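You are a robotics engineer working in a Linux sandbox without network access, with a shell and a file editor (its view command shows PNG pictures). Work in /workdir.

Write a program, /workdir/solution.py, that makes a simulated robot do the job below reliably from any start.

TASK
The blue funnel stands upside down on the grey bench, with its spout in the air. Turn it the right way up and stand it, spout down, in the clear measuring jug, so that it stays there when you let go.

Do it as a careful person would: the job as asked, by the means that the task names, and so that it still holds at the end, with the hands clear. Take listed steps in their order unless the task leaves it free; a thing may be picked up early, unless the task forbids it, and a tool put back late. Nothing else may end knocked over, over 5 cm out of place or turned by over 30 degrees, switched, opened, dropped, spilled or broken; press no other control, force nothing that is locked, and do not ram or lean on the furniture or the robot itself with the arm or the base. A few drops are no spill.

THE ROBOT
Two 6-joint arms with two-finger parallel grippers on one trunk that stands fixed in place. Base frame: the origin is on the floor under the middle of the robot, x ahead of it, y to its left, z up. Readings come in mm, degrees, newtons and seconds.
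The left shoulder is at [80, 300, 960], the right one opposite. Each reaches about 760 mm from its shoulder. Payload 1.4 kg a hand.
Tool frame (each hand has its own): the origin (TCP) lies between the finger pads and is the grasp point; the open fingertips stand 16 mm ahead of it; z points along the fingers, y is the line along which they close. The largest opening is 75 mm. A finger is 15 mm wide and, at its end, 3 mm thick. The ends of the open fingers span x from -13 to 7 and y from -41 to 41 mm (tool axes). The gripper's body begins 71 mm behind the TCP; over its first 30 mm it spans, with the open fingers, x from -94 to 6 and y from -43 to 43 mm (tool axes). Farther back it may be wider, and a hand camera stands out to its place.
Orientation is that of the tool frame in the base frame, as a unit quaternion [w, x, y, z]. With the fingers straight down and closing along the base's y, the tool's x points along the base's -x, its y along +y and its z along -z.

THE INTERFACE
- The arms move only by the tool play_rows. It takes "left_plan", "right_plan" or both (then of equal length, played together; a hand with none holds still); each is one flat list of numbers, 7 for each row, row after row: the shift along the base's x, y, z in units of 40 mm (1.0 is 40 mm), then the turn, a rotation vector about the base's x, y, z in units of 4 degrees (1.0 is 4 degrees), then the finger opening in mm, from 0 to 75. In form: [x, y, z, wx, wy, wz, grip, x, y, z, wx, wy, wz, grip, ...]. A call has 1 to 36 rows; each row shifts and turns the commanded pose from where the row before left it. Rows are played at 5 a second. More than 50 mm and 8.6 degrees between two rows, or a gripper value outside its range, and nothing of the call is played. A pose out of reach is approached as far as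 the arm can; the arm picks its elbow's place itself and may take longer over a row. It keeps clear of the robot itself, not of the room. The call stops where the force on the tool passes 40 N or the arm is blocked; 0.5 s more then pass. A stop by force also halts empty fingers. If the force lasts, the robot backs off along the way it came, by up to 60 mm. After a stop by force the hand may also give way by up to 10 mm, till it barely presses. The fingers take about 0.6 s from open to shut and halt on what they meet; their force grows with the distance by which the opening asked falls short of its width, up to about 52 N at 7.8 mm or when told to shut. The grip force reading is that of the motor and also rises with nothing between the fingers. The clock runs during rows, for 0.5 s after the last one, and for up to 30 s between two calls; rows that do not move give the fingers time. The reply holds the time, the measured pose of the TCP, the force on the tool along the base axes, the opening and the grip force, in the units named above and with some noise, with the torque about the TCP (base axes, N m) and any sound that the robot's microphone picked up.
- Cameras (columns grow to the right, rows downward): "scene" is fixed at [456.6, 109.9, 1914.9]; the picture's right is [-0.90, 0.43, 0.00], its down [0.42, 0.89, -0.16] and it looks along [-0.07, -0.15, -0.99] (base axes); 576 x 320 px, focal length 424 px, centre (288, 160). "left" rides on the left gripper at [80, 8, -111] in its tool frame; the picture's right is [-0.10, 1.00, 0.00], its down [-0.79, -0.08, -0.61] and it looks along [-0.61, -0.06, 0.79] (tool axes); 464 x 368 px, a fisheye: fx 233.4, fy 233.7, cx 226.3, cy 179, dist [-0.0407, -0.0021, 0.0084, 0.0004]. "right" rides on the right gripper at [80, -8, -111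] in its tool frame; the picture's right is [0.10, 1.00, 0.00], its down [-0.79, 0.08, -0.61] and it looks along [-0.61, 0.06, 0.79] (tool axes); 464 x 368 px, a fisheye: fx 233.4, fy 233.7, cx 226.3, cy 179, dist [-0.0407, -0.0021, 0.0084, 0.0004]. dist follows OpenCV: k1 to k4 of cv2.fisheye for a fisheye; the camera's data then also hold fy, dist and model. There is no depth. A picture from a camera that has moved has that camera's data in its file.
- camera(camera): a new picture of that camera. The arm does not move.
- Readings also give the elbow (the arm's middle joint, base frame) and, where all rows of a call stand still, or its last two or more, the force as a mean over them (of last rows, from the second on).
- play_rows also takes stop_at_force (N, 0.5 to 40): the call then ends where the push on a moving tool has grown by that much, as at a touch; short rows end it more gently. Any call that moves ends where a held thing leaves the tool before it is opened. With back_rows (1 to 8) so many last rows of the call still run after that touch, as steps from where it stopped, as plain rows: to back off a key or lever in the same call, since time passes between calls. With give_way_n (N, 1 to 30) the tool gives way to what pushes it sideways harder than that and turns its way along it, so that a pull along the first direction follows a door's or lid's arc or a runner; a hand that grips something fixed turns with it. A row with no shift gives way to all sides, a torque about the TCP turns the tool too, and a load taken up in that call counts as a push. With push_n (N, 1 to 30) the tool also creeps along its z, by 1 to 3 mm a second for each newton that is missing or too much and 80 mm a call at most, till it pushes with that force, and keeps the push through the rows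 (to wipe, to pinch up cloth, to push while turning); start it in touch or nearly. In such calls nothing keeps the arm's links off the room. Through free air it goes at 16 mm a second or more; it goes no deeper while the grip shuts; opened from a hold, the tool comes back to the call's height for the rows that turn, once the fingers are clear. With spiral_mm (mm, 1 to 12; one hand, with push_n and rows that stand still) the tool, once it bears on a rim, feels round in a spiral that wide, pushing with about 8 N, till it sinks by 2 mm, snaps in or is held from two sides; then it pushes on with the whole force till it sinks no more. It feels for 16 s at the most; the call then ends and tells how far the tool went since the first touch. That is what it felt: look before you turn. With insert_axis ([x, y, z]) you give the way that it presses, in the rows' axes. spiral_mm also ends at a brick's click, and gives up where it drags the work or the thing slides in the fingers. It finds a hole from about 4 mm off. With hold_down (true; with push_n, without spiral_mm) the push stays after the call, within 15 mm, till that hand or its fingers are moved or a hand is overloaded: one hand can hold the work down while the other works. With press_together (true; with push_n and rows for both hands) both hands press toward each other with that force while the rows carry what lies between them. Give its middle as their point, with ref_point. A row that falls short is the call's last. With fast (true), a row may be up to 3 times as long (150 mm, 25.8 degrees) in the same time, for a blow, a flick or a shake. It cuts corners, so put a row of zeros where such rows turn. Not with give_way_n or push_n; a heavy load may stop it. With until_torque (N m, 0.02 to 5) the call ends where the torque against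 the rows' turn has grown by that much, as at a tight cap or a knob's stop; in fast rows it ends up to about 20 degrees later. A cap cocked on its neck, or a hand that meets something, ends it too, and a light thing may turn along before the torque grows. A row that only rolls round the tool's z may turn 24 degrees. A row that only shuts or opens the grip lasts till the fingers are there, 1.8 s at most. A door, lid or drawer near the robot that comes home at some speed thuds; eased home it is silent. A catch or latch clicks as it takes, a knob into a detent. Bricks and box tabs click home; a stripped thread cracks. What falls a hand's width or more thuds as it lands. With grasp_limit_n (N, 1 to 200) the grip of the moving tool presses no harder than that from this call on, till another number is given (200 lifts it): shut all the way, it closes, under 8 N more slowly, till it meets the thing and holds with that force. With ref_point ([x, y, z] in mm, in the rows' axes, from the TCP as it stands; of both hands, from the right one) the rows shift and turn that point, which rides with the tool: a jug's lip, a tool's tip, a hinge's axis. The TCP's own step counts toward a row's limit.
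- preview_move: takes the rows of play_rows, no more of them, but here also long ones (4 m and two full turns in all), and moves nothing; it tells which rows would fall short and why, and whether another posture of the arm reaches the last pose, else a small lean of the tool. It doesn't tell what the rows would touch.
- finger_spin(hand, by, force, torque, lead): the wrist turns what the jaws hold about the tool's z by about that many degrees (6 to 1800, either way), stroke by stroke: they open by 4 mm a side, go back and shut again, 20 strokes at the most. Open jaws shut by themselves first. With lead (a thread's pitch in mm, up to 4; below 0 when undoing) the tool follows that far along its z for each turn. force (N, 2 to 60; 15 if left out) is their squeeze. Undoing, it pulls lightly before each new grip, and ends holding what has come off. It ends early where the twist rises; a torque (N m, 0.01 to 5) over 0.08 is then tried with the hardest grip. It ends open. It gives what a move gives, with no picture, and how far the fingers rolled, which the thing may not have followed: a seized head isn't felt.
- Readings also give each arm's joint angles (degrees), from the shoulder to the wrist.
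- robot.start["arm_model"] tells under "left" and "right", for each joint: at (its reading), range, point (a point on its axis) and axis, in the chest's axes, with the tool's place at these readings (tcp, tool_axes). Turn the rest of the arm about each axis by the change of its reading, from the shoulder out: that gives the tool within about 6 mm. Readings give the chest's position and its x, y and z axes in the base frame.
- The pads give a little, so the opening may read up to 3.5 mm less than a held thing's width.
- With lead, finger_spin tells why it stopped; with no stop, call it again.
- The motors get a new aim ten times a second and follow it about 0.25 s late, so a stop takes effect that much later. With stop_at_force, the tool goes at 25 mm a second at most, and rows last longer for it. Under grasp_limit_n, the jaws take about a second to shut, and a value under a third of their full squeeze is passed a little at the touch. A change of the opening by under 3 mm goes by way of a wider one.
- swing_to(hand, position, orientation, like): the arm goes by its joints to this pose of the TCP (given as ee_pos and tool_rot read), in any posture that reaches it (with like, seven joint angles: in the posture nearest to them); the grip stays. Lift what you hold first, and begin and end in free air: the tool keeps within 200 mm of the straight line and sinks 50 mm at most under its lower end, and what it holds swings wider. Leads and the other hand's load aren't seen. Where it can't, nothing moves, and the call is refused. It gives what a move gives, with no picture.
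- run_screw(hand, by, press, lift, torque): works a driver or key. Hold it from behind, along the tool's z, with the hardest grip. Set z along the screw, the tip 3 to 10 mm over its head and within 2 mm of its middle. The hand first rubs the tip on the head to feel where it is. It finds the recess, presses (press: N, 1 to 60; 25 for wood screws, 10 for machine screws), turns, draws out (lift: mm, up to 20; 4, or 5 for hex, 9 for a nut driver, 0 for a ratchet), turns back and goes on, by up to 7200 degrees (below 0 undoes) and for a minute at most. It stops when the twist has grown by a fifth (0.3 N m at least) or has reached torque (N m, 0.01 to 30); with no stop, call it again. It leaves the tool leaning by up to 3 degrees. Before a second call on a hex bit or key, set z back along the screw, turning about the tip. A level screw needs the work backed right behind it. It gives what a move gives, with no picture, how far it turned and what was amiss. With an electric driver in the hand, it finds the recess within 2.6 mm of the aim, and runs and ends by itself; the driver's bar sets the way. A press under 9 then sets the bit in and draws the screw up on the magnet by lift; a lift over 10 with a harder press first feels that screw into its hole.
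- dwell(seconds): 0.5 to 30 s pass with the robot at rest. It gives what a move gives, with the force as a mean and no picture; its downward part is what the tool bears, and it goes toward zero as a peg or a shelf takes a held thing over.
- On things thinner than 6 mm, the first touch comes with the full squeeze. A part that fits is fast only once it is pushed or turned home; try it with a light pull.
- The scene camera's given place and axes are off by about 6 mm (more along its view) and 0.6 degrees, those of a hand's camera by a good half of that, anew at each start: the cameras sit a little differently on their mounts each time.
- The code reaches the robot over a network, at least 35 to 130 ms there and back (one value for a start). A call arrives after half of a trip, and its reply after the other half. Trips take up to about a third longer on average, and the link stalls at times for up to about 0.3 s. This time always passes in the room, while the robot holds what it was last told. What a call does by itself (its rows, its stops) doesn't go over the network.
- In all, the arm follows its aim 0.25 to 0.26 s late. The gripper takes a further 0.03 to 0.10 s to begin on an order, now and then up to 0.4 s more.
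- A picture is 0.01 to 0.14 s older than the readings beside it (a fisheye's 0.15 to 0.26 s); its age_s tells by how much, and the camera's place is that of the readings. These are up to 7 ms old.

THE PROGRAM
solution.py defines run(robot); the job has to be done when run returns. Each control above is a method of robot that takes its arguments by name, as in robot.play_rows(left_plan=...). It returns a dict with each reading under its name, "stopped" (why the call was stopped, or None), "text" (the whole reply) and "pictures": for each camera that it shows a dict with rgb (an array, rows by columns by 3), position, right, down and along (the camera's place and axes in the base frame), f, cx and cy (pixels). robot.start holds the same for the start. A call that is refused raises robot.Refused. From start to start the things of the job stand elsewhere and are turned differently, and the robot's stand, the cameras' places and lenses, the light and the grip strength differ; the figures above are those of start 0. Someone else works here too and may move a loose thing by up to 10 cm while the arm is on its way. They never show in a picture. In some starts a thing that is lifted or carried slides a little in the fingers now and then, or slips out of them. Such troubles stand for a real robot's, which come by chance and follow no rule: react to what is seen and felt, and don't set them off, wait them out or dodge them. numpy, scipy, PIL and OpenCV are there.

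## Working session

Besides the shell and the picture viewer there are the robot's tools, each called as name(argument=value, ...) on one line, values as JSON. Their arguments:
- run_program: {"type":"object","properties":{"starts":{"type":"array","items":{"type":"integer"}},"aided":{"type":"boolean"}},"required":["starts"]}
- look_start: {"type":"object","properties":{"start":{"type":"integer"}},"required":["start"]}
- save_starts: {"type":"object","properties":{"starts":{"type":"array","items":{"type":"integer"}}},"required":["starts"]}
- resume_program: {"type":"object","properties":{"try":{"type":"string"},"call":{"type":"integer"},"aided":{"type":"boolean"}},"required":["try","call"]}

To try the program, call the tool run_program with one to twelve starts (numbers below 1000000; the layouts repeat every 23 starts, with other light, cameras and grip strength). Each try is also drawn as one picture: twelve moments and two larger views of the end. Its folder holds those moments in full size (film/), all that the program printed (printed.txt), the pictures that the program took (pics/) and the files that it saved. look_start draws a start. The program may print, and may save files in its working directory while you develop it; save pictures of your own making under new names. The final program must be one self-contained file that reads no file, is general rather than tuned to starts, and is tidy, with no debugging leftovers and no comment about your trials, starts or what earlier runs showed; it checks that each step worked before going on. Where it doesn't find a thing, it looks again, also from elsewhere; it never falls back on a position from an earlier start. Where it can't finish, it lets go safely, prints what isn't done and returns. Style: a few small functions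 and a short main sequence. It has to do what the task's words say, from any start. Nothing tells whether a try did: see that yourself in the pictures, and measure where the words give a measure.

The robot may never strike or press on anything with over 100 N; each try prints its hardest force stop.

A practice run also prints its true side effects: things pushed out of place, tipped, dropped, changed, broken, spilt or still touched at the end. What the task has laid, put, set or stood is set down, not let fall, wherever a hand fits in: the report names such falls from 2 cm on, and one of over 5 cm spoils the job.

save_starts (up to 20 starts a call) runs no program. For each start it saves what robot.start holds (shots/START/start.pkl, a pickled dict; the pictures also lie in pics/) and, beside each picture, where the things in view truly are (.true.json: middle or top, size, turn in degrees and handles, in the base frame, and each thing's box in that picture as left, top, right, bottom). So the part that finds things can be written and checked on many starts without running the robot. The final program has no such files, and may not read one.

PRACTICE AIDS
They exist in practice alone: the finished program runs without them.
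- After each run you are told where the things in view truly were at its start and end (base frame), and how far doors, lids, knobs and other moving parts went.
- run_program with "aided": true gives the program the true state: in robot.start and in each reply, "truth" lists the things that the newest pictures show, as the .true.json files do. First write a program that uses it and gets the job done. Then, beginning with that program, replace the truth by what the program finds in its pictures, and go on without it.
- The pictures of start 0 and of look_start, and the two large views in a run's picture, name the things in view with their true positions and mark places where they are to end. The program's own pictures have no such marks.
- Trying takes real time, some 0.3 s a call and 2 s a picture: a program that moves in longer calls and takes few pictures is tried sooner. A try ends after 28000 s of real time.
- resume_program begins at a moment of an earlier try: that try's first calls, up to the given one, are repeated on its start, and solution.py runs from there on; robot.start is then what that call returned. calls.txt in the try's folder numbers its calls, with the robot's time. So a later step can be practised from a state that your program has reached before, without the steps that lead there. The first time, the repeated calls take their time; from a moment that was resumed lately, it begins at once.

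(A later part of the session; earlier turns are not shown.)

```bash
cd /workdir && for s in 7 11 22; do echo == $s; grep -B12 '!trouble' runs/021_start$s/trace.txt | grep -v -e camera | cut -c1-150; done; for s in 18 24; do echo == $s;  grep -B13 -A6 '^before' runs/021_start$s/trace.txt | grep -v camera | cut -c1-150; done; python3 relerr.py 021_start18 021_start24 | cut -c1-150
```

```text
== 7
   find_jug pic 3 [ 528.4 -178.9  850. ] [  0.   0. 100.] q [28.  3.] 0.3s
   with_tab pic 0 [541.6  57.2 850. ] [ -0.  -0. 100.] d [0. 0. 0.] [   0.    0. -115.] q 96.0 0.0s
7 t15 left 20 [ 435.2  110.9 1035.1] q [27 14 79 55 90  0] F [-3  2 -1] o 75.0 0.1 
   fit_funnel pic 4 [538.7  64.5 841.5] [  2.   2. 100.] d [-2.9  7.3 -8.5] [-1.2  1.2  1.2] q 97.0 0.1s
9 t17 left 6 [ 494.5   83.7 1002.8] q [26 20 82 38 91  4] F [-2  0  1] o 75.0 0.0 
10 t18 left 5 [504.4  82.  978.3] q [26 24 82 36 92  4] F [-3  1 -1] o 75.0 0.1 
11 t20 left 4 [507.6  82.7 980.7] q [26 24 81 35 91  4] F [-4  1  0] o 75.0 0.2 
12 t21 left 4 [508.   81.8 981. ] q [26 24 81 35 91  4] F [ 2 -1  1] o 75.0 0.0 
   fit_funnel pic 5 [538.7  64.5 841.5] [  2.   2. 100.] d [0. 0. 0.] [0. 0. 0.] q 0.0 0.0s
   fit_funnel pic 5 [559.1  -0.7 845.7] [  4.   2. 100.] d [ 20.5 -65.3   4.2] [0.3 1.3 0.6] q 93.0 0.1s
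!trouble the funnel has moved
== 11
   find_funnel pic 3 [0. 0. 0.] [  0.   0. 100.] q 0.0 0.0s
   find_jug pic 3 [ 670.6 -170.1  850. ] [  0.   0. 100.] q [15.  0.] 0.3s
   with_tab pic 0 [636.1 121.9 850. ] [  0.  -0. 100.] d [0. 0. 0.] [  -0.    0. -100.] q 74.0 0.0s
7 t14 left 21 [ 523.7  157.2 1036.3] q [17 30 56 61 89  0] F [-6  2 -3] o 75.0 0.0 
   fit_funnel pic 4 [640.2 123.5 844.9] [ -1.   2. 100.] d [ 4.   1.6 -5.1] [-1.1 -0.6  1.1] q 97.0 0.1s
9 t16 left 7 [585.  145.2 984.3] q [15 27 82 21 86 -3] F [ 6 -2  2] o 75.0 0.1 
10 t18 left 5 [591.3 143.2 981.6] q [15 28 81 20 85 -3] F [-6  1 -2] o 75.0 0.1 
11 t19 left 4 [595.8 142.  978.2] q [15 29 80 19 85 -3] F [-5  1 -1] o 75.0 0.1 
   fit_funnel pic 5 [640.2 123.5 844.9] [ -1.   2. 100.] d [0. 0. 0.] [0. 0. 0.] q 0.0 0.0s
   fit_funnel pic 5 [601.5  82.5 850. ] [  2.   1. 100.] d [-38.6 -41.    5.1] [ 0.3  1.8 -1.3] q 82.0 0.1s
!trouble the funnel has moved
== 22
   find_funnel pic 3 [510.8 138.5 850. ] [  0.  -0. 100.] q 96.0 0.7s
   find_jug pic 3 [ 522.7 -228.4  850. ] [  0.   0. 100.] q [42.  4.] 0.3s
   with_tab pic 0 [506.7 117.2 850. ] [  0.   0. 100.] d [0. 0. 0.] [  -0.   -0. -115.] q 82.0 0.0s
7 t14 left 16 [ 396.7  162.4 1031.8] q [22  1 94 53 89  0] F [-2  2 -1] o 75.0 0.0 
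   fit_funnel pic 4 [518.3 109.4 853.9] [ -3.   3. 100.] d [11.6 -7.9  3.9] [-1.6 -2.   0.3] q 98.0 0.0s
9 t16 left 7 [ 468.6  133.2 1014.4] q [22  8 96 32 88 -2] F [-1  0  2] o 75.0 0.0 
10 t18 left 5 [478.5 128.6 994.4] q [22 11 97 29 88 -2] F [0 0 1] o 75.0 0.1 
   fit_funnel pic 5 [518.3 109.4 853.9] [ -3.   3. 100.] d [0. 0. 0.] [0. 0. 0.] q 0.0 0.0s
   fit_funnel pic 5 [460.6  41.1 855.9] [ -3.   4. 100.] d [-57.7 -68.2   2. ] [-1.3  0.6 12. ] q 96.0 0.1s
!trouble the funnel has moved
== 18
   fit_funnel pic 17 [ 624.3 -173.6 1078.8] [ 24.   4. -97.] d [ 0.3 -0.7  0. ] [-0.4  0.3 -0.1] q 81.0 0.1s
   fit_jug pic 17 [ 645.3 -173.3  869.6] [ -5.  -1. 100.] d [ 1.2 -4.8 -6.8] [-0.1  0.1 -0.1] q [37. 24.] 0.2s
50 t88 right 7 [ 593.5 -183.7 1042.8] q [ 14  36  49  61  81 -84] F [-3 -1  1] o 5.1 59.7 
51 t90 right 4 [ 592.5 -184.  1035.1] q [ 14  37  50  61  81 -84] F [2 2 1] o 5.1 60.5 
52 t91 right 4 [ 592.  -184.8 1035.7] q [ 14  36  50  61  82 -84] F [1 0 0] o 5.1 60.6 
   fit_funnel pic 18 [ 644.6 -173.9 1048.7] [ 14.   3. -99.] d [-0.2 -0.4  0.7] [ 0.1 -0.   0. ] q 79.0 0.1s
   fit_jug pic 18 [ 646.6 -175.3  867. ] [ -5.   0. 100.] d [ 1.3 -2.  -2.6] [-0.7 -0.2  0.8] q [32. 21.] 0.2s
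54 t93 right 4 [ 594.  -185.  1036.3] q [ 14  36  51  60  82 -84] F [5 2 1] o 5.1 60.0 
   fit_funnel pic 19 [ 646.4 -173.1 1049.6] [ 15.   3. -99.] d [ 0.1  0.3 -0.4] [-0.1 -0.  -0.2] q 78.0 0.1s
   fit_jug pic 19 [ 646.8 -174.2  866.2] [ -5.  -0. 100.] d [ 0.2  1.1 -0.8] [ 0.1  0.1 -0. ] q [27. 21.] 0.2s
before [  8.9  -0.6 183.2] 6.0099595335805684
56 t95 right 9 [ 588.7 -188.3 1048.7] q [ 14  35  50  62  82 -84] F [ 1  0 -2] o 50.2 0.0 
57 t98 right 10 [ 544.7 -200.  1079. ] q [ 14  24  60  63  82 -84] F [6 2 3] o 50.2 0.2 
   fit_funnel pic 20 [ 642.5 -178.4 1020.3] [ 34.   6. -94.] d [ 3.4 -4.   0.3] [  3.3 -17.2  -0. ] q 89.0 0.1s
after [ -3.7  -3.7 154.2] 17.54033027298619
59 t103 right 23 [ 268.9 -390.4 1026.8] q [-28 -25 115  63  77 -25] F [1 0 2] o 50.2 0.0 
== 24
   fit_funnel pic 17 [ 682.2 -170.4 1058.6] [ 27.  12. -96.] d [-0.1 -0.9  0.6] [-0.1  0.3 -0.1] q 85.0 0.1s
   fit_jug pic 17 [ 688.9 -163.5  855.1] [  0.  -1. 100.] d [-2.1  1.5  0.2] [ 0.6 -0.1 -0.7] q [37. 17.] 0.2s
49 t82 right 10 [ 648.1 -174.6 1029.6] q [ 16  50  31  60  89 -78] F [2 0 1] o 6.0 50.8 
50 t84 right 4 [ 647.  -174.5 1027.3] q [ 16  50  31  60  89 -77] F [-2  0 -1] o 6.0 50.8 
   fit_funnel pic 18 [ 698.  -164.8 1043.3] [ 20.   6. -98.] d [-0.5 -1.   0.8] [ 0.2 -0.  -0.3] q 76.0 0.1s
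   fit_jug pic 18 [ 689.  -164.7  856.9] [  1.  -2. 100.] d [ 0.  -1.2  1.8] [0.4 0.4 3.3] q [28. 21.] 0.2s
52 t87 right 11 [ 649.8 -181.  1017.1] q [ 13  50  34  60  81 -88] F [ 2  2 -1] o 6.0 50.7 
53 t88 right 5 [ 649.6 -184.6 1031.7] q [ 12  49  32  61  80 -89] F [4 2 1] o 6.0 51.0 
54 t90 right 4 [ 649.9 -184.6 1037.6] q [ 12  50  31  62  80 -89] F [-5 -1 -2] o 6.0 51.3 
   fit_funnel pic 19 [ 698.4 -164.5 1053.5] [ 20.   9. -98.] d [ 0.5  0.7 -0.6] [-0.2 -0.  -0.2] q 78.0 0.1s
   fit_jug pic 19 [ 690.5 -167.   852.7] [  1.   0. 100.] d [ 1.6 -2.3 -4.2] [-1.2  0.3 -0.3] q [45. 16.] 0.2s
before [  5.5   0.1 200.8] 13.315169619125516
56 t92 right 9 [ 643.7 -188.2 1041.9] q [ 12  48  33  62  80 -89] F [7 2 3] o 49.8 0.1 
57 t95 right 10 [ 603.2 -206.7 1067.8] q [ 11  34  51  59  79 -90] F [6 2 3] o 49.8 0.0 
   fit_funnel pic 20 [ 693.2 -167.5 1007.9] [ 22.   9. -97.] d [ 0.6 -0.7  1.2] [  5.4 -13.6   0.5] q 86.0 0.1s
after [ -0.9  -0.2 155.2] 14.638046314473243
59 t101 right 24 [ 271.6 -392.7 1028.5] q [-28 -25 115  62  77 -26] F [2 0 2] o 49.8 0.0 
021_start18 15 est [12.93 -1.21 96.56] true [ 13.16  -0.28 100.5 ] err [-0.23 -0.93 -3.94] q [0.48 0.41] tilt 37 38 jugtilt 0
021_start18 16 est [ -2.55  -5.34 131.61] true [ -1.68  -3.36 135.5 ] err [-0.86 -1.97 -3.89] q [0.44 0.51] tilt 40 42 jugtilt 0
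021_start18 17 est [1.51 3.92 3.73] true [0.28 5.27 6.5 ] err [ 1.24 -1.36 -2.77] q [0.37 0.24] tilt 10 12 jugtilt 0
021_start18 18 est [ 12.66   3.25 -25.73] true [ 12.28   3.27 -26.5 ] err [ 0.39 -0.02  0.77] q [0.32 0.21] tilt 4 5 jugtilt 0
021_start18 19 est [ 15.15   2.82 -23.98] true [ 15.28   3.27 -25.5 ] err [-0.13 -0.45  1.52] q [0.27 0.21] tilt 5 6 jugtilt 0
   after: [(5, [900.0, 1038.0]), (18, [856.0, 1029.0]), (18, [856.0, 1029.0])]
021_start24 15 est [-19.46  17.92 112.96] true [-19.82  14.68 114.5 ] err [ 0.36  3.24 -1.54] q [0.35 0.28] tilt 40 41 jugtilt 0
021_start24 16 est [ -3.92  -9.21 143.1 ] true [ -2.65  -8.97 142.5 ] err [-1.27 -0.24  0.6 ] q [0.47 0.27] tilt 41 43 jugtilt 0
021_start24 17 est [10.01  2.26 -1.27] true [7.51 0.09 0.5 ] err [ 2.5   2.17 -1.77] q [0.37 0.17] tilt 15 17 jugtilt 0
021_start24 18 est [ 20.45   6.06 -19.7 ] true [ 18.01   3.64 -15.5 ] err [ 2.45  2.42 -4.2 ] q [0.28 0.21] tilt 11 12 jugtilt 0
021_start24 19 est [18.16  8.23 -4.99] true [17.99  9.29 -5.5 ] err [ 0.16 -1.06  0.51] q [0.45 0.16] tilt 11 13 jugtilt 0
   after: [(11, [915.0, 1063.0]), (12, [865.0, 1018.0]), (12, [865.0, 1018.0])]
```

```bash
cd /workdir && ls && wc -l src/*.py && cat build.sh && cat src/a_geo.py src/b_see.py src/c_fun.py
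```

```text
__pycache__
build.sh
calib.py
calib2.py
crop.py
dev.py
exp.sh
kerr.py
kin.py
pics
rel.py
relerr.py
runs
sheet.py
shots
show.py
solution.py
src
src_v1
start0
summ.py
t1.py
t10.py
t11.py
t12.py
t13.py
t2.py
t3.py
t4.py
t5.py
t6.py
t7.py
t8.py
t9.py
tips.py
vis.py
  144 src/a_geo.py
  116 src/b_see.py
  127 src/c_fun.py
  126 src/d_plan.py
   84 src/e_arm.py
  178 src/f_steps.py
   52 src/z_debug.py
  827 total
cd /workdir
if [ "$1" = final ]; then cat src/[a-y]_*.py > solution.py; else cat src/[a-z]_*.py > solution.py; fi
python3 -c "import solution"
"""Turn the funnel over and stand it in the measuring jug.

One hand lifts the funnel by its spout and holds it out, the other takes it by
the rim, turns it spout down and sets it into the jug. The scene camera tells
roughly where things are; each hand makes its last moves by its own camera.

Poses are 4 x 4 matrices in the base frame, in mm. The funnel's frame has its
origin in the middle of the mouth, z toward the spout and x toward the tab. The
jug's has its origin in the middle of the foot, z up and x toward the handle.
"""
from itertools import product

import cv2
import numpy as np
from numpy.linalg import inv, norm
from scipy.optimize import least_squares
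from scipy.spatial.transform import Rotation

BENCH = 850.0
UP = np.array([0.0, 0.0, 1.0])
SIDE = {"left": 1, "right": -1}

FUNNEL_PROFILE = [(0, 57.5), (5, 57.5), (70, 8.5), (125, 6)]  # (z, radius)
WALL_ANGLE = 37.0  # between the funnel's cone and its axis
JUG_HEIGHT, JUG_FOOT, JUG_RIM, JUG_LIP = 145.0, 49.0, 61.5, 12.0

JOINT_LOW = np.array([-148, -88, 2, -88, 2, -118])
JOINT_HIGH = np.array([173, 118, 175, 88, 178, 118])
UPPER_ARM, FOREARM, ELBOW_BEND, WRIST_LINK = 264.0, 252.3, 13.8, 73.3
WRIST_IN_TOOL = np.array([-44.3, 0.0, -166.8])


class Trouble(Exception):
    """A step did not work out."""


# ---------------------------------------------------------------- geometry

def unit(v):
    return v / norm(v, axis=-1, keepdims=True)


def shift(x, y, z):
    pose = np.eye(4)
    pose[:3, 3] = x, y, z
    return pose


def turn(axes, *degrees):
    pose = np.eye(4)
    pose[:3, :3] = Rotation.from_euler(axes.upper(), degrees, degrees=True).as_matrix()
    return pose


def frame(origin, z, x):
    """The pose with this origin and z axis, whose x axis is nearest to x."""
    z = unit(np.asarray(z, float))
    y = unit(np.cross(z, x))
    pose = shift(*origin)
    pose[:3, :3] = np.column_stack([np.cross(y, z), y, z])
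    return pose


def place(pose, points):
    """Points given in the frame of a pose (or of many), in the frame outside."""
    return np.asarray(points, float) @ pose[..., :3, :3].swapaxes(-1, -2) + (
        pose[..., None, :3, 3] if pose.ndim == 3 else pose[:3, 3])


def nudged(pose, steps, height):
    """The pose shifted (mm) and turned (degrees) about a point on its z axis."""
    pivot = place(pose, [0, 0, height])
    spin = Rotation.from_rotvec(steps[..., 3:], degrees=True).as_matrix()
    result = np.tile(np.eye(4), steps.shape[:-1] + (1, 1))
    result[..., :3, :3] = spin @ pose[:3, :3]
    result[..., :3, 3] = pivot + steps[..., :3] + spin @ (pose[:3, 3] - pivot)
    return result


def step_between(a, b):
    """Shift (mm) and rotation vector (degrees) that lead from pose a to pose b."""
    spin = Rotation.from_matrix(b[:3, :3] @ a[:3, :3].T)
    return b[:3, 3] - a[:3, 3], spin.as_rotvec(degrees=True)


def angle_between(a, b):
    return np.degrees(np.arccos(np.clip(unit(a) @ unit(b), -1, 1)))


def cylinder(radius, azimuth, z):
    """Points from cylinder coordinates (azimuth in radians)."""
    return np.stack(np.broadcast_arrays(radius * np.cos(azimuth), radius * np.sin(azimuth), z), -1)


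def around(count):
    return np.linspace(0, 2 * np.pi, count, endpoint=False)


def bearing(hand, point):
    """The direction from the arm's base to a point, in degrees about the vertical."""
    return np.degrees(np.arctan2(point[1] - 300 * SIDE[hand], point[0] - 60))


# -------------------------------------------------------------- kinematics

def joints_for(hand, tool):
    """The six joint angles that give this tool pose; None if it is too far."""
    wrist = place(tool, WRIST_IN_TOOL)
    heading = bearing(hand, wrist)
    plane = shift(60, 300 * SIDE[hand], 960) @ turn("z", heading) @ shift(20, 0, 0)
    local = inv(plane) @ tool
    x, y, z = local[:3, 2]
    pitch, yaw = np.arctan2(-z, x), np.arcsin(np.clip(y, -1, 1))
    roll = turn("yz", np.degrees(pitch), np.degrees(yaw))[:3, :3].T @ local[:3, 0]
    out, _, up = place(local, WRIST_IN_TOOL) - WRIST_LINK * np.array([np.cos(pitch), 0, -np.sin(pitch)])
    span = np.hypot(out, up)
    if not 40 < span < UPPER_ARM + FOREARM:
        return None
    lean = np.arctan2(out, up) - np.arccos((UPPER_ARM**2 + span**2 - FOREARM**2) / (2 * UPPER_ARM * span))
    fore = np.arctan2(out - UPPER_ARM * np.sin(lean), up - UPPER_ARM * np.cos(lean)) % (2 * np.pi)
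    lean, fore, pitch, yaw, roll = np.degrees([lean, fore, pitch, yaw, np.arctan2(roll[1], -roll[2])])
    return np.array([-SIDE[hand] * heading, lean, fore - lean + ELBOW_BEND,
                     pitch + 90 - fore - ELBOW_BEND, 90 + SIDE[hand] * yaw, -SIDE[hand] * roll])


def tool_at(hand, joints):
    """The tool pose at these joint angles."""
    heading, lean, elbow, pitch, yaw, roll = joints
    side = SIDE[hand]
    return (shift(60, 300 * side, 960) @ turn("z", -side * heading) @ shift(20, 0, 0)
            @ turn("y", lean - 90) @ shift(UPPER_ARM, 0, 0)
            @ turn("y", elbow - ELBOW_BEND) @ shift(FOREARM, 0, 0)
            @ turn("y", pitch + ELBOW_BEND) @ shift(WRIST_LINK, 0, 0)
            @ turn("zxy", side * (yaw - 90), -side * roll, 90) @ shift(*-WRIST_IN_TOOL))


def slack(hand, *tools):
    """How many degrees the joints stay off their ends at the worst of these poses."""
    joints = [joints_for(hand, tool) for tool in tools]
    if any(q is None for q in joints):
        return -90.0
    stretch = np.array([0, 0, 20, 0, 0, 0])
    return np.minimum(joints - (JOINT_LOW + stretch), JOINT_HIGH - joints).min()


# ----------------------------------------------------------------- cameras

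def camera_axes(pic):
    return np.array([pic["right"], pic["down"], pic["along"]], float)


def project(pic, points):
    """Pixels (column, row) at which the picture shows these points."""
    x, y, z = np.moveaxis((points - pic["position"]) @ camera_axes(pic).T, -1, 0)
    off_axis = np.hypot(x, y) + 1e-9
    angle = np.arctan2(off_axis, z)
    if pic.get("model") == "fisheye":
        scale = angle * np.polyval([*pic["dist"][::-1], 1], angle**2) / off_axis
    else:
        scale = np.tan(np.minimum(angle, 1.4)) / off_axis
    return np.stack([pic["cx"] + pic["f"] * scale * x, pic["cy"] + pic.get("fy", pic["f"]) * scale * y], -1) - 0.5


def sight_lines(pic, pixels):
    """Directions in which the picture looks at these pixels."""
    flat = (np.asarray(pixels) + 0.5 - [pic["cx"], pic["cy"]]) / [pic["f"], pic.get("fy", pic["f"])]
    radius = norm(flat, axis=-1, keepdims=True) + 1e-9
    angle = np.arctan(radius)
    if pic.get("model") == "fisheye":
        for _ in range(8):
            angle = radius / np.polyval([*pic["dist"][::-1], 1], angle**2)
    return np.concatenate([flat / radius * np.sin(angle), np.cos(angle)], -1) @ camera_axes(pic)


def sample(image, pixels):
    """Values of a float image at these pixels; zero outside it."""
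    grid = pixels.reshape(-1, pixels.shape[-2], 2).astype(np.float32)
    return cv2.remap(image, grid, None, cv2.INTER_LINEAR).reshape(pixels.shape[:-1] + image.shape[2:])


def blur(image, sigma):
    return cv2.GaussianBlur(image.astype(np.float32), (0, 0), sigma)


def grown(mask, pixels):
    disc = cv2.getStructuringElement(cv2.MORPH_ELLIPSE, (2 * pixels + 1,) * 2)
    return cv2.dilate(mask.astype(np.uint8), disc) > 0


# ----------------------------------------------------------- seeing the jug

def jug_cues(pic, near, reach):
    """Two images. Tint: 1 for the faint green of the clear plastic, -1 for the bare
    bench, 0 for anything else. Gleam: the thin bright lines of the jug's edges."""
    log = np.log(pic["rgb"].astype(np.float32) + 8)
    green = blur(log[..., 1] - 0.72 * log[..., 0] - 0.28 * log[..., 2], 1.2)
    bench = near + cylinder(np.linspace(20, reach, 12)[:, None], around(60), 0)
    bench = sample(green + 1, project(pic, bench)) - 1
    bench = bench[np.abs(bench) < 0.15]
    level = np.percentile(bench, 20) if bench.size else 0.0
    for _ in range(3):
        close = bench[np.abs(bench - level) < 0.007]
        level = np.median(close) if close.size else level
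    bright = blur(log.mean(2), 0.6)
    other = (green - level > 0.042) | (bright < np.log(50))
    free = ~grown(cv2.morphologyEx(other.astype(np.uint8), cv2.MORPH_OPEN, np.ones((3, 3))), 2)
    tint = np.clip((green - level - 0.008) / 0.006, -1, 1)
    gleam = np.clip((bright - cv2.medianBlur(bright, 5)) / 0.05, -0.3, 1)
    return tint * free, gleam * free


def jug_match(pic, tint, gleam, jugs, gap):
    """How well each of these jug poses fits: by its outline and by its edges."""
    eye = np.einsum("nji,nj->ni", jugs[:, :3, :3], pic["position"] - jugs[:, :3, 3])
    toward = np.arctan2(eye[:, 1:2], eye[:, :1])
    flare = (JUG_RIM - JUG_FOOT) / JUG_HEIGHT
    wide = np.arccos(np.clip((JUG_FOOT + flare * eye[:, 2:]) / np.hypot(eye[:, :1], eye[:, 1:2]), -1, 1))
    ring = np.broadcast_to(around(40), (len(jugs), 40))
    top = np.cos(ring - toward) <= np.cos(wide)
    azimuth = np.hstack([ring, toward + wide * np.repeat([-1, 1], 8)])
    z = np.hstack([top * JUG_HEIGHT, np.tile(np.linspace(8, 120, 8), (len(jugs), 2))])
    outward = np.hstack([2.0 * top - 1, np.zeros((len(jugs), 16))])

    def wall(azimuth, z, out=0.0, up=0.0):
        lip = JUG_LIP * np.exp(-((azimuth % (2 * np.pi) - np.pi) / 0.34)**2) * (z > 130)
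        return project(pic, place(jugs, cylinder(JUG_FOOT + flare * z + lip + out, azimuth, z + up)))

    inside, outside = (sample(tint, wall(azimuth, z, s * gap, s * gap * outward / 2)) for s in (-1, 1))
    outline = np.maximum(np.minimum(inside, -outside), -0.3).mean(1)
    handle = sample(tint, project(pic, place(jugs, [[x, 0, 132] for x in (72, 80, 88, 94)]))).mean(1)
    rim = sample(gleam, wall(around(72), JUG_HEIGHT - 0.5, -0.8)).mean(1)
    foot = sample(gleam, wall(around(36), 3.0, -1.7)).mean(1)
    return outline + 0.06 * handle, rim + 0.4 * foot


def fit_jug(pic, guess, spread, cues=None):
    """The best jug pose within about `spread` (mm, degrees) of a guess, and how sure it is."""
    tint, gleam = cues or jug_cues(pic, guess[:3, 3], 170)
    pixel = norm(place(guess, [0, 0, 70]) - pic["position"]) / pic["f"]
    random = np.random.default_rng(0)
    steps = random.normal(size=(3000, 6)) * spread
    for soft in np.geomspace(3, 0.6, 16):
        outline, edges = jug_match(pic, blur(tint, soft), blur(gleam, soft), nudged(guess, steps, 90),
                                   (1.5 + soft) * pixel)
        score = outline + 2 * edges - 0.004 * ((steps / np.maximum(spread, 1e-6))**2).sum(1)
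        order = np.argsort(-score)[:40]
        best = steps[order]
        steps = np.vstack([best[:5], best[random.integers(0, 20, 400)]
                           + 0.8 * random.normal(size=(400, 40)) @ (best - best.mean(0)) / np.sqrt(40)])
    return nudged(guess, best[0], 90), (outline[order[0]], edges[order[0]])


def find_jug(pic):
    """Search the whole bench for the jug."""
    cues = jug_cues(pic, np.array([570, 0, BENCH]), 260)
    spots = np.mgrid[330:860:10, -450:400:10, BENCH:BENCH + 1].reshape(3, -1).T
    jugs = nudged(np.eye(4), np.hstack([spots, 0 * spots]), 0)
    outline, _ = jug_match(pic, blur(cues[0], 1), cues[1], jugs, 10)
    return fit_jug(pic, jugs[outline.argmax()], np.array([8, 8, 0, 0, 0, 120]), cues)


# -------------------------------------------------------- seeing the funnel

def blueness(pic):
    """1 on the funnel, less in its highlights and on the floor, 0 on grey and on deep blue things."""
    rgb = blur(pic["rgb"], 0.6) + 6
    blue = np.log(rgb[..., 2] / rgb[..., 0])
    deep = blur((blue > 1.3) & (rgb[..., 2] > 80), 1) > 0.2
    return np.clip(blue / 0.8, 0, 1) * ~deep


def funnel_parts(funnel):
    """The funnel as two convex clouds of points: the bowl and the spout."""
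    rings = [place(funnel, cylinder(r, around(48 if r > 20 else 12), z)) for z, r in FUNNEL_PROFILE]
    return np.vstack(rings[:3]), np.vstack(rings[2:])


def funnel_silhouette(pic, funnel):
    image = np.zeros(pic["rgb"].shape[:2], np.uint8)
    for part in funnel_parts(funnel):
        cv2.fillConvexPoly(image, cv2.convexHull((project(pic, part) * 16).astype(np.int32)), 1, shift=4)
    return image > 0


def centred_on_blue(pic, blue, funnel, reach):
    """The pose, shifted across the view by up to `reach` pixels to cover the most blue."""
    drawn = funnel_silhouette(pic, funnel)
    if not drawn.any():
        return funnel
    x, y, w, h = cv2.boundingRect(drawn.astype(np.uint8))
    window = np.pad(blue**2, reach)[y:y + h + 2 * reach, x:x + w + 2 * reach]
    cover = cv2.matchTemplate(window, drawn[y:y + h, x:x + w].astype(np.float32), cv2.TM_CCORR)
    offsets = np.moveaxis(np.mgrid[-reach:reach + 1, -reach:reach + 1][::-1], 0, -1).reshape(-1, 2)
    offset = offsets[(cover.ravel() - 3 * norm(offsets, axis=1)).argmax()]
    before, after = sight_lines(pic, np.array([[x + w / 2, y + h / 2]]) + [0 * offset, offset])
    return shift(*(after - before) * norm(funnel[:3, 3] - pic["position"])) @ funnel


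def blue_edge(pic, blue, funnel, reach):
    """Pixels where the blue ends, within `reach` of the funnel's outline, and how sharply it does."""
    drawn = funnel_silhouette(pic, funnel)
    contours = cv2.findContours(drawn.astype(np.uint8), cv2.RETR_EXTERNAL, cv2.CHAIN_APPROX_NONE)[0]
    points = np.vstack([np.zeros((1, 1, 2)), *contours])[:, 0]
    points = points[::1 + len(points) // 200]
    inside = (points > 6) & (points < np.array(drawn.shape[::-1]) - 7)
    points = points[inside.all(1) & (norm(points - [pic["cx"], pic["cy"]], axis=1) < 1.02 * pic["f"])]
    if len(points) < 30:
        return np.zeros((0, 2)), np.zeros(0)
    outward = -unit(sample(np.dstack(np.gradient(blur(drawn, 1.5))[::-1]), points) + 1e-9)
    offsets = np.arange(-reach, reach + 0.1, 0.25)
    spots = points[:, None] + offsets[:, None] * outward[:, None]
    fall = sum(np.sign(d) * sample(blue, spots - d * outward[:, None]) for d in (-2.2, -0.8, 0.8, 2.2)) / 2
    best = np.arange(len(points)), (fall * (1 - 0.3 * (offsets / reach)**2)).argmax(1)
    return spots[best], np.clip(3 * fall[best] - 0.4, 0, 1)


def outside_by(points, cloud):
    """Signed distance of 2-d points from the convex hull of a cloud."""
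    hull = cloud[cv2.convexHull(cloud.astype(np.float32), returnPoints=False)[:, 0]]
    normals = unit((np.roll(hull, -1, 0) - hull)[:, ::-1] * [1, -1])
    return (points @ normals.T - (hull * normals).sum(1)).max(1)


def fit_funnel(pic, guess, spread):
    """Fit the funnel's outline to the picture, from a guess that is good to about `spread`
    (mm, degrees). Gives the pose and the share of the outline that the picture bears out."""
    blue = blueness(pic)
    pixel = norm(guess[:3, 3] - pic["position"]) / pic["f"]
    if spread[:3].min() > 15:
        guess = centred_on_blue(pic, blue, guess, int(3 * spread[0] / pixel))
    view = frame(pic["position"], place(guess, [0, 0, 40]) - pic["position"], pic["right"])[:3, :3]

    def flat(lines):
        lines = lines @ view
        return pic["f"] * lines[:, :2] / np.maximum(lines[:, 2:], 1e-3)

    def gaps(step):
        parts = funnel_parts(nudged(guess, step * spread, 40))
        return np.minimum(*(outside_by(edge, flat(part - pic["position"])) for part in parts))

    def misfit(step):
        gap = gaps(step) / (reach / 4)
        return np.r_[np.sign(gap) * np.sqrt(weight * np.log1p(gap**2)), 1.5 * step]

    step = np.zeros(6)
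    for reach in (14, 10, 6, 4, 4):
        pixels, weight = blue_edge(pic, blue, nudged(guess, step * spread, 40), reach)
        if weight.sum() < 15:
            return guess, 0.0
        edge = flat(sight_lines(pic, pixels))
        step = least_squares(misfit, step, max_nfev=15, ftol=1e-4).x
    return nudged(guess, step * spread, 40), np.mean(weight * (np.abs(gaps(step)) < 1.5))


def with_tab(pic, funnel):
    """The same pose, turned about its axis so that x points at the tab if that shows."""
    azimuth = around(72)
    spots = project(pic, place(funnel, cylinder(np.array([64, 67, 70, 73]), azimuth[:, None], 1)))
    beside = ~grown(funnel_silhouette(pic, funnel), 1)
    seen = sample(np.minimum(2 * blueness(pic), 1) * beside, spots).mean(1)
    score = sum(w * np.roll(seen, k) for k, w in ((-5, -.5), (-1, 1 / 3), (0, 1 / 3), (1, 1 / 3), (5, -.5)))
    return funnel @ turn("z", np.degrees(azimuth[score.argmax()])), score.max()


def resting_poses():
    """The ways in which the funnel can rest on the bench, about the bench's origin."""
    (_, rim), (length, tip) = FUNNEL_PROFILE[0], FUNNEL_PROFILE[-1]
    slope = np.arctan2(rim - tip, length)
    lying = shift(0, 0, rim * np.cos(slope)) @ turn("y", 90 + np.degrees(slope))
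    return [np.eye(4)] + [turn("z", heading) @ lying for heading in range(0, 360, 45)]


def find_funnel(pic):
    """Search the whole bench for the funnel, standing or lying. Gives its pose and how well it fits."""
    mask = cv2.morphologyEx((blueness(pic) > 0.75).astype(np.uint8), cv2.MORPH_OPEN, np.ones((3, 3)))
    count, labels, stats, centres = cv2.connectedComponentsWithStats(mask)
    fits = [(np.eye(4), 0.0)]
    for k in range(1, count):
        line = sight_lines(pic, centres[k])
        spot = pic["position"] + line * (BENCH + 35 - pic["position"][2]) / line[2]
        area = stats[k, cv2.CC_STAT_AREA] * (norm(spot - pic["position"]) / pic["f"])**2
        if line[2] < 0 and 200 < spot[0] < 950 and abs(spot[1]) < 550 and 3000 < area < 20000:
            for rest in resting_poses():
                guess = shift(*(spot - place(rest, [0, 0, 30]))[:2], BENCH) @ rest
                fits.append(fit_funnel(pic, guess, np.array([30, 30, .3, .1, .1, 20])))
    return max(fits, key=lambda fit: fit[1])
```

```bash
cd /workdir && cat src/d_plan.py src/e_arm.py
```

```text
# ---------------------------------------------------------------- planning

# Balls (x, y, z, radius in the tool frame) that cover the hand and its camera.
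HAND_BALLS = np.array([(-3, 0, 8, 9), (-18, 22, -35, 24), (-18, -22, -35, 24), (-20, 24, -86, 28),
                       (-20, -24, -86, 28), (-68, 24, -86, 28), (-68, -24, -86, 28), (-44, 0, -135, 36),
                       (-44, 0, -185, 48), (30, 0, -130, 14), (80, 0, -113, 25)], float)
FUNNEL_BALLS = np.array([(50 * np.cos(a), 50 * np.sin(a), 4, 9) for a in around(12)]
                        + [(0, 0, 30, 30), (0, 0, 60, 14), (0, 0, 90, 8), (0, 0, 119, 6), (68, 0, 0, 11)])


def moved_balls(pose, balls):
    return np.column_stack([place(pose, balls[:, :3]), balls[:, 3]])


def room(balls, jug):
    """How far these balls stay from the bench and from the jug with its handle."""
    x, y, z = place(inv(jug), balls[:, :3]).T
    aside = np.minimum(np.hypot(x + 5, y) - JUG_RIM - 7, np.hypot(x - 85, y) - 18)
    return (np.minimum(balls[:, 2] - BENCH, np.maximum(aside, z - JUG_HEIGHT)) - balls[:, 3]).min()


def apart(a, b):
    """The gap between two sets of balls."""
    return (norm(a[:, None, :3] - b[:, :3], axis=2) - a[:, 3:] - b[:, 3]).min()


def spout_grip(azimuth, lean, roll=0):
    """The tool in the funnel's frame, coming at the spout from this azimuth and lean."""
    return shift(0, 0, 95) @ turn("zyz", azimuth, 180 + lean, 180 + roll)


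def rim_grip(azimuth, roll=0):
    """The tool in the funnel's frame, astride the rim at this azimuth and along the wall."""
    return turn("z", azimuth) @ shift(57.5, 0, 3) @ turn("yz", -WALL_ANGLE, roll - 90)


def by_rim(held):
    return inv(held)[2, 3] < 40


def backed(tool, distance):
    return tool @ shift(0, 0, -distance)


def joint_path(hand, first, last, rise):
    """Tool poses from the first joint angles to the last, arched up by `rise`; None if out of reach."""
    middle = joints_for(hand, shift(0, 0, rise) @ tool_at(hand, (first + last) / 2))
    if middle is None:
        return None
    arch = middle - (first + last) / 2
    return [tool_at(hand, first + s * (last - first) + 4 * s * (1 - s) * arch) for s in np.linspace(0, 1, 25)]


def bench_merit(hand, tool, jug):
    """How well a hand can work at this pose on the bench; below zero if it cannot."""
    reach = slack(hand, tool, backed(tool, 60), shift(0, 0, 50) @ tool) - 5
    if reach < 0:
        return reach
    clear = min(room(moved_balls(pose, HAND_BALLS), jug) for pose in (tool, backed(tool, 60))) + 5
    if clear < 0:
        return clear
    twist = np.abs(joints_for(hand, tool)[4:] - [90, 0]).sum()
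    return 60 + min(reach, 15) + min(clear, 45) - 0.1 * twist - 0.3 * angle_between(tool[:3, 2], -UP)


def plan_pick(funnel, jug):
    """The hand and the grip with which to take the funnel from the bench."""
    rim = [rim_grip(*way) for way in product(range(40, 330, 10), (0, 180))]
    spout = [spout_grip(*way) for way in product(range(0, 360, 10), (40, 50, 60, 70, 80))]
    steep = [spout_grip(*way) for way in product(range(0, 360, 15), (70, 85, 100, 115), (0, 180))]
    for hand, grips in (("right", rim), ("left", spout), ("left", rim + steep), ("right", spout + steep)):
        merits = [bench_merit(hand, funnel @ grip, jug) for grip in grips]
        if max(merits) > 0:
            return hand, grips[np.argmax(merits)]
    raise Trouble("the funnel is out of reach")


def rim_merit(funnel, azimuth, other_hand, jug):
    """How well the right hand can take the held-out funnel at this azimuth from its tab."""
    poses = [backed(funnel @ rim_grip(azimuth), distance) for distance in (0, 100)]
    balls = np.vstack([moved_balls(pose, HAND_BALLS) for pose in poses])
    off_tab = abs((azimuth + 180) % 360 - 180) - 35
    return min(slack("right", *poses), off_tab, (room(balls, jug) - 20) / 2,
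               apart(balls, moved_balls(other_hand, HAND_BALLS)) - 10)


def plan_hand_over(held, jug):
    """Where the left hand should hold out the funnel, and at which azimuth to take its rim."""
    grip = inv(held)
    options = [(0, None, None)]
    for heading, tilt, spin in product((85, 100, 115), (0, 15), range(70, 180, 15)):
        facing = spin - np.degrees(np.arctan2(-grip[1, 2], -grip[0, 2]))
        funnel = shift(520, 70, 1120) @ turn("zyz", heading, 90 + tilt, facing)
        reach = slack("left", funnel @ grip, backed(funnel @ grip, 70))
        if reach > 5:
            options += [(min(reach, rim_merit(funnel, azimuth - facing, funnel @ grip, jug)), funnel, azimuth - facing)
                        for azimuth in range(30, 150, 10)]
    _, funnel, azimuth = max(options, key=lambda option: option[0])
    if funnel is None:
        raise Trouble("there is no way to hand the funnel over as it is held")
    return funnel, azimuth


def over_jug(jug, held, heading, back, height, tilt):
    """The tool pose, pointing along `heading`, that holds the funnel's mouth `height` above the jug's rim,
    `back` toward the hand, and with its far side raised by `tilt`."""
    grip = inv(held)
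    mouth = frame(place(jug, [0, 0, JUG_HEIGHT]), jug[:3, 2], turn("z", heading + 180)[:3, 0])
    spin = -np.degrees(np.arctan2(grip[1, 3], grip[0, 3]))
    return mouth @ shift(back, 0, height) @ turn("yxz", tilt, 180, spin) @ grip


def plan_seating(hand, held, jug):
    """Three tool poses: high over the jug, with the spout in it, and where to let go. The last is as
    low as the fingertips allow and past the middle, as the opening finger draws the funnel back."""
    straight = bearing(hand, jug[:3, 3])
    tips = list(product((-13, 7), (-6, 6), (16,)))
    options = []
    for aside, tilt in product(range(-40, 41, 10), (0, 6, 12, 18, 24)):
        low = JUG_HEIGHT + 10 - place(over_jug(np.eye(4), held, 0, 0, 0, tilt), tips)[:, 2].min()
        stages = (45, 180, 42), (10, 60, max(12, tilt + 6)), (-9, low, tilt)
        poses = [over_jug(jug, held, straight + aside, *stage) for stage in stages]
        reach = slack(hand, *poses, backed(poses[-1], 15))
        options.append((min(reach, 8) - 0.05 * abs(aside) - 0.2 * tilt, poses))
    return max(options, key=lambda option: option[0])[1]


# ------------------------------------------------------------------ moving

class Arms:
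    """The robot with its latest readings, what each hand holds and where the jug was last seen."""

    def __init__(self, robot):
        self.robot = robot
        self.reading = robot.start
        self.opening = {hand: 75.0 for hand in SIDE}
        self.held = {}  # for a hand that holds the funnel, the funnel's pose in its tool frame
        self.jug = shift(5000, 0, BENCH)

    def tool(self, hand):
        w, x, y, z = self.reading[hand + "_tool_rot"]
        pose = shift(*self.reading[hand + "_ee_pos"])
        pose[:3, :3] = Rotation.from_quat([x, y, z, w]).as_matrix()
        return pose

    def look(self, camera):
        return self.robot.camera(camera=camera)["pictures"][camera]

    def play(self, hand, steps, openings=None):
        """Play steps of (shift, turn); two more rows stand still so that the hand settles."""
        openings = [self.opening[hand]] * len(steps) if openings is None else openings
        self.opening[hand] = openings[-1]
        rows = [[*(move / 40), *(spin / 4), opening] for (move, spin), opening in zip(steps, openings)]
        rows += [[0] * 6 + [openings[-1]]] * 2
        for k in range(0, len(rows), 36):
            self.reading = self.robot.play_rows(**{hand + "_plan": np.ravel(rows[k:k + 36]).tolist()})
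            if self.reading["stopped"]:
                raise Trouble(f"the {hand} hand was stopped: {self.reading['stopped']}")

    def grip(self, hand, opening):
        self.play(hand, np.zeros((3, 2, 3)), [opening] * 3)

    def follow(self, hand, path, speed):
        """Go along a path of poses at about `speed` mm/s, easing in and out."""
        steps = np.array([np.r_[step_between(a, b)] for a, b in zip(path, path[1:])])
        effort = np.maximum(norm(steps[:, :3], axis=1), 5.2 * norm(steps[:, 3:], axis=1))
        count = int(np.ceil(effort.max() * len(steps) / (speed / 5))) + 1
        marks = (1 - np.cos(np.linspace(0, np.pi, count + 1))) / 2 * len(steps)
        index = np.minimum(marks.astype(int), len(steps) - 1)
        poses = [nudged(path[k], steps[k] * (mark - k), 0) for k, mark in zip(index, marks)]
        self.play(hand, [step_between(a, b) for a, b in zip(poses, poses[1:])])

    def move_by(self, hand, offset, speed=60):
        self.follow(hand, [self.tool(hand), shift(*offset) @ self.tool(hand)], speed)

    def back_off(self, hand, distance):
        self.move_by(hand, -distance * self.tool(hand)[:3, 2])

    def go(self, hand, goal, speed=60):
        """A short straight move, made good where the soft joints fall short."""
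        if slack(hand, goal) < -2:
            raise Trouble(f"the {hand} hand cannot reach there")
        for _ in range(3):
            self.follow(hand, [self.tool(hand), goal], speed)
            move, spin = step_between(self.tool(hand), goal)
            if norm(move) < 2 and norm(spin) < 1.5:
                break

    def travel(self, hand, goal):
        """A long move by the joints, arched as far as needed to pass well clear of the bench and the jug."""
        if slack(hand, goal) < -2:
            raise Trouble(f"the {hand} hand cannot reach there")
        balls = HAND_BALLS
        if hand in self.held:
            balls = np.vstack([balls, moved_balls(self.held[hand], FUNNEL_BALLS)])

        def clearance(path):
            rooms = [room(moved_balls(pose, balls), self.jug) for pose in path]
            return min(min(rooms) - min(rooms[0], rooms[-1], 75), 0) + min(slack(hand, *path[3:-3]), 0)

        first = np.delete(self.reading[hand + "_joint angles"], 2)
        paths = [joint_path(hand, first, joints_for(hand, goal), rise) for rise in range(0, 150, 20)]
        self.follow(hand, max(filter(None, paths), key=clearance), 130)

    def park(self, hand):
        """Take the hand off the bench and out of the scene camera's way."""
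        goal = shift(270, 390 * SIDE[hand], 1020) @ turn("y", 150)
        if norm(step_between(self.tool(hand), goal)[0]) > 25:
            self.travel(hand, goal)
```

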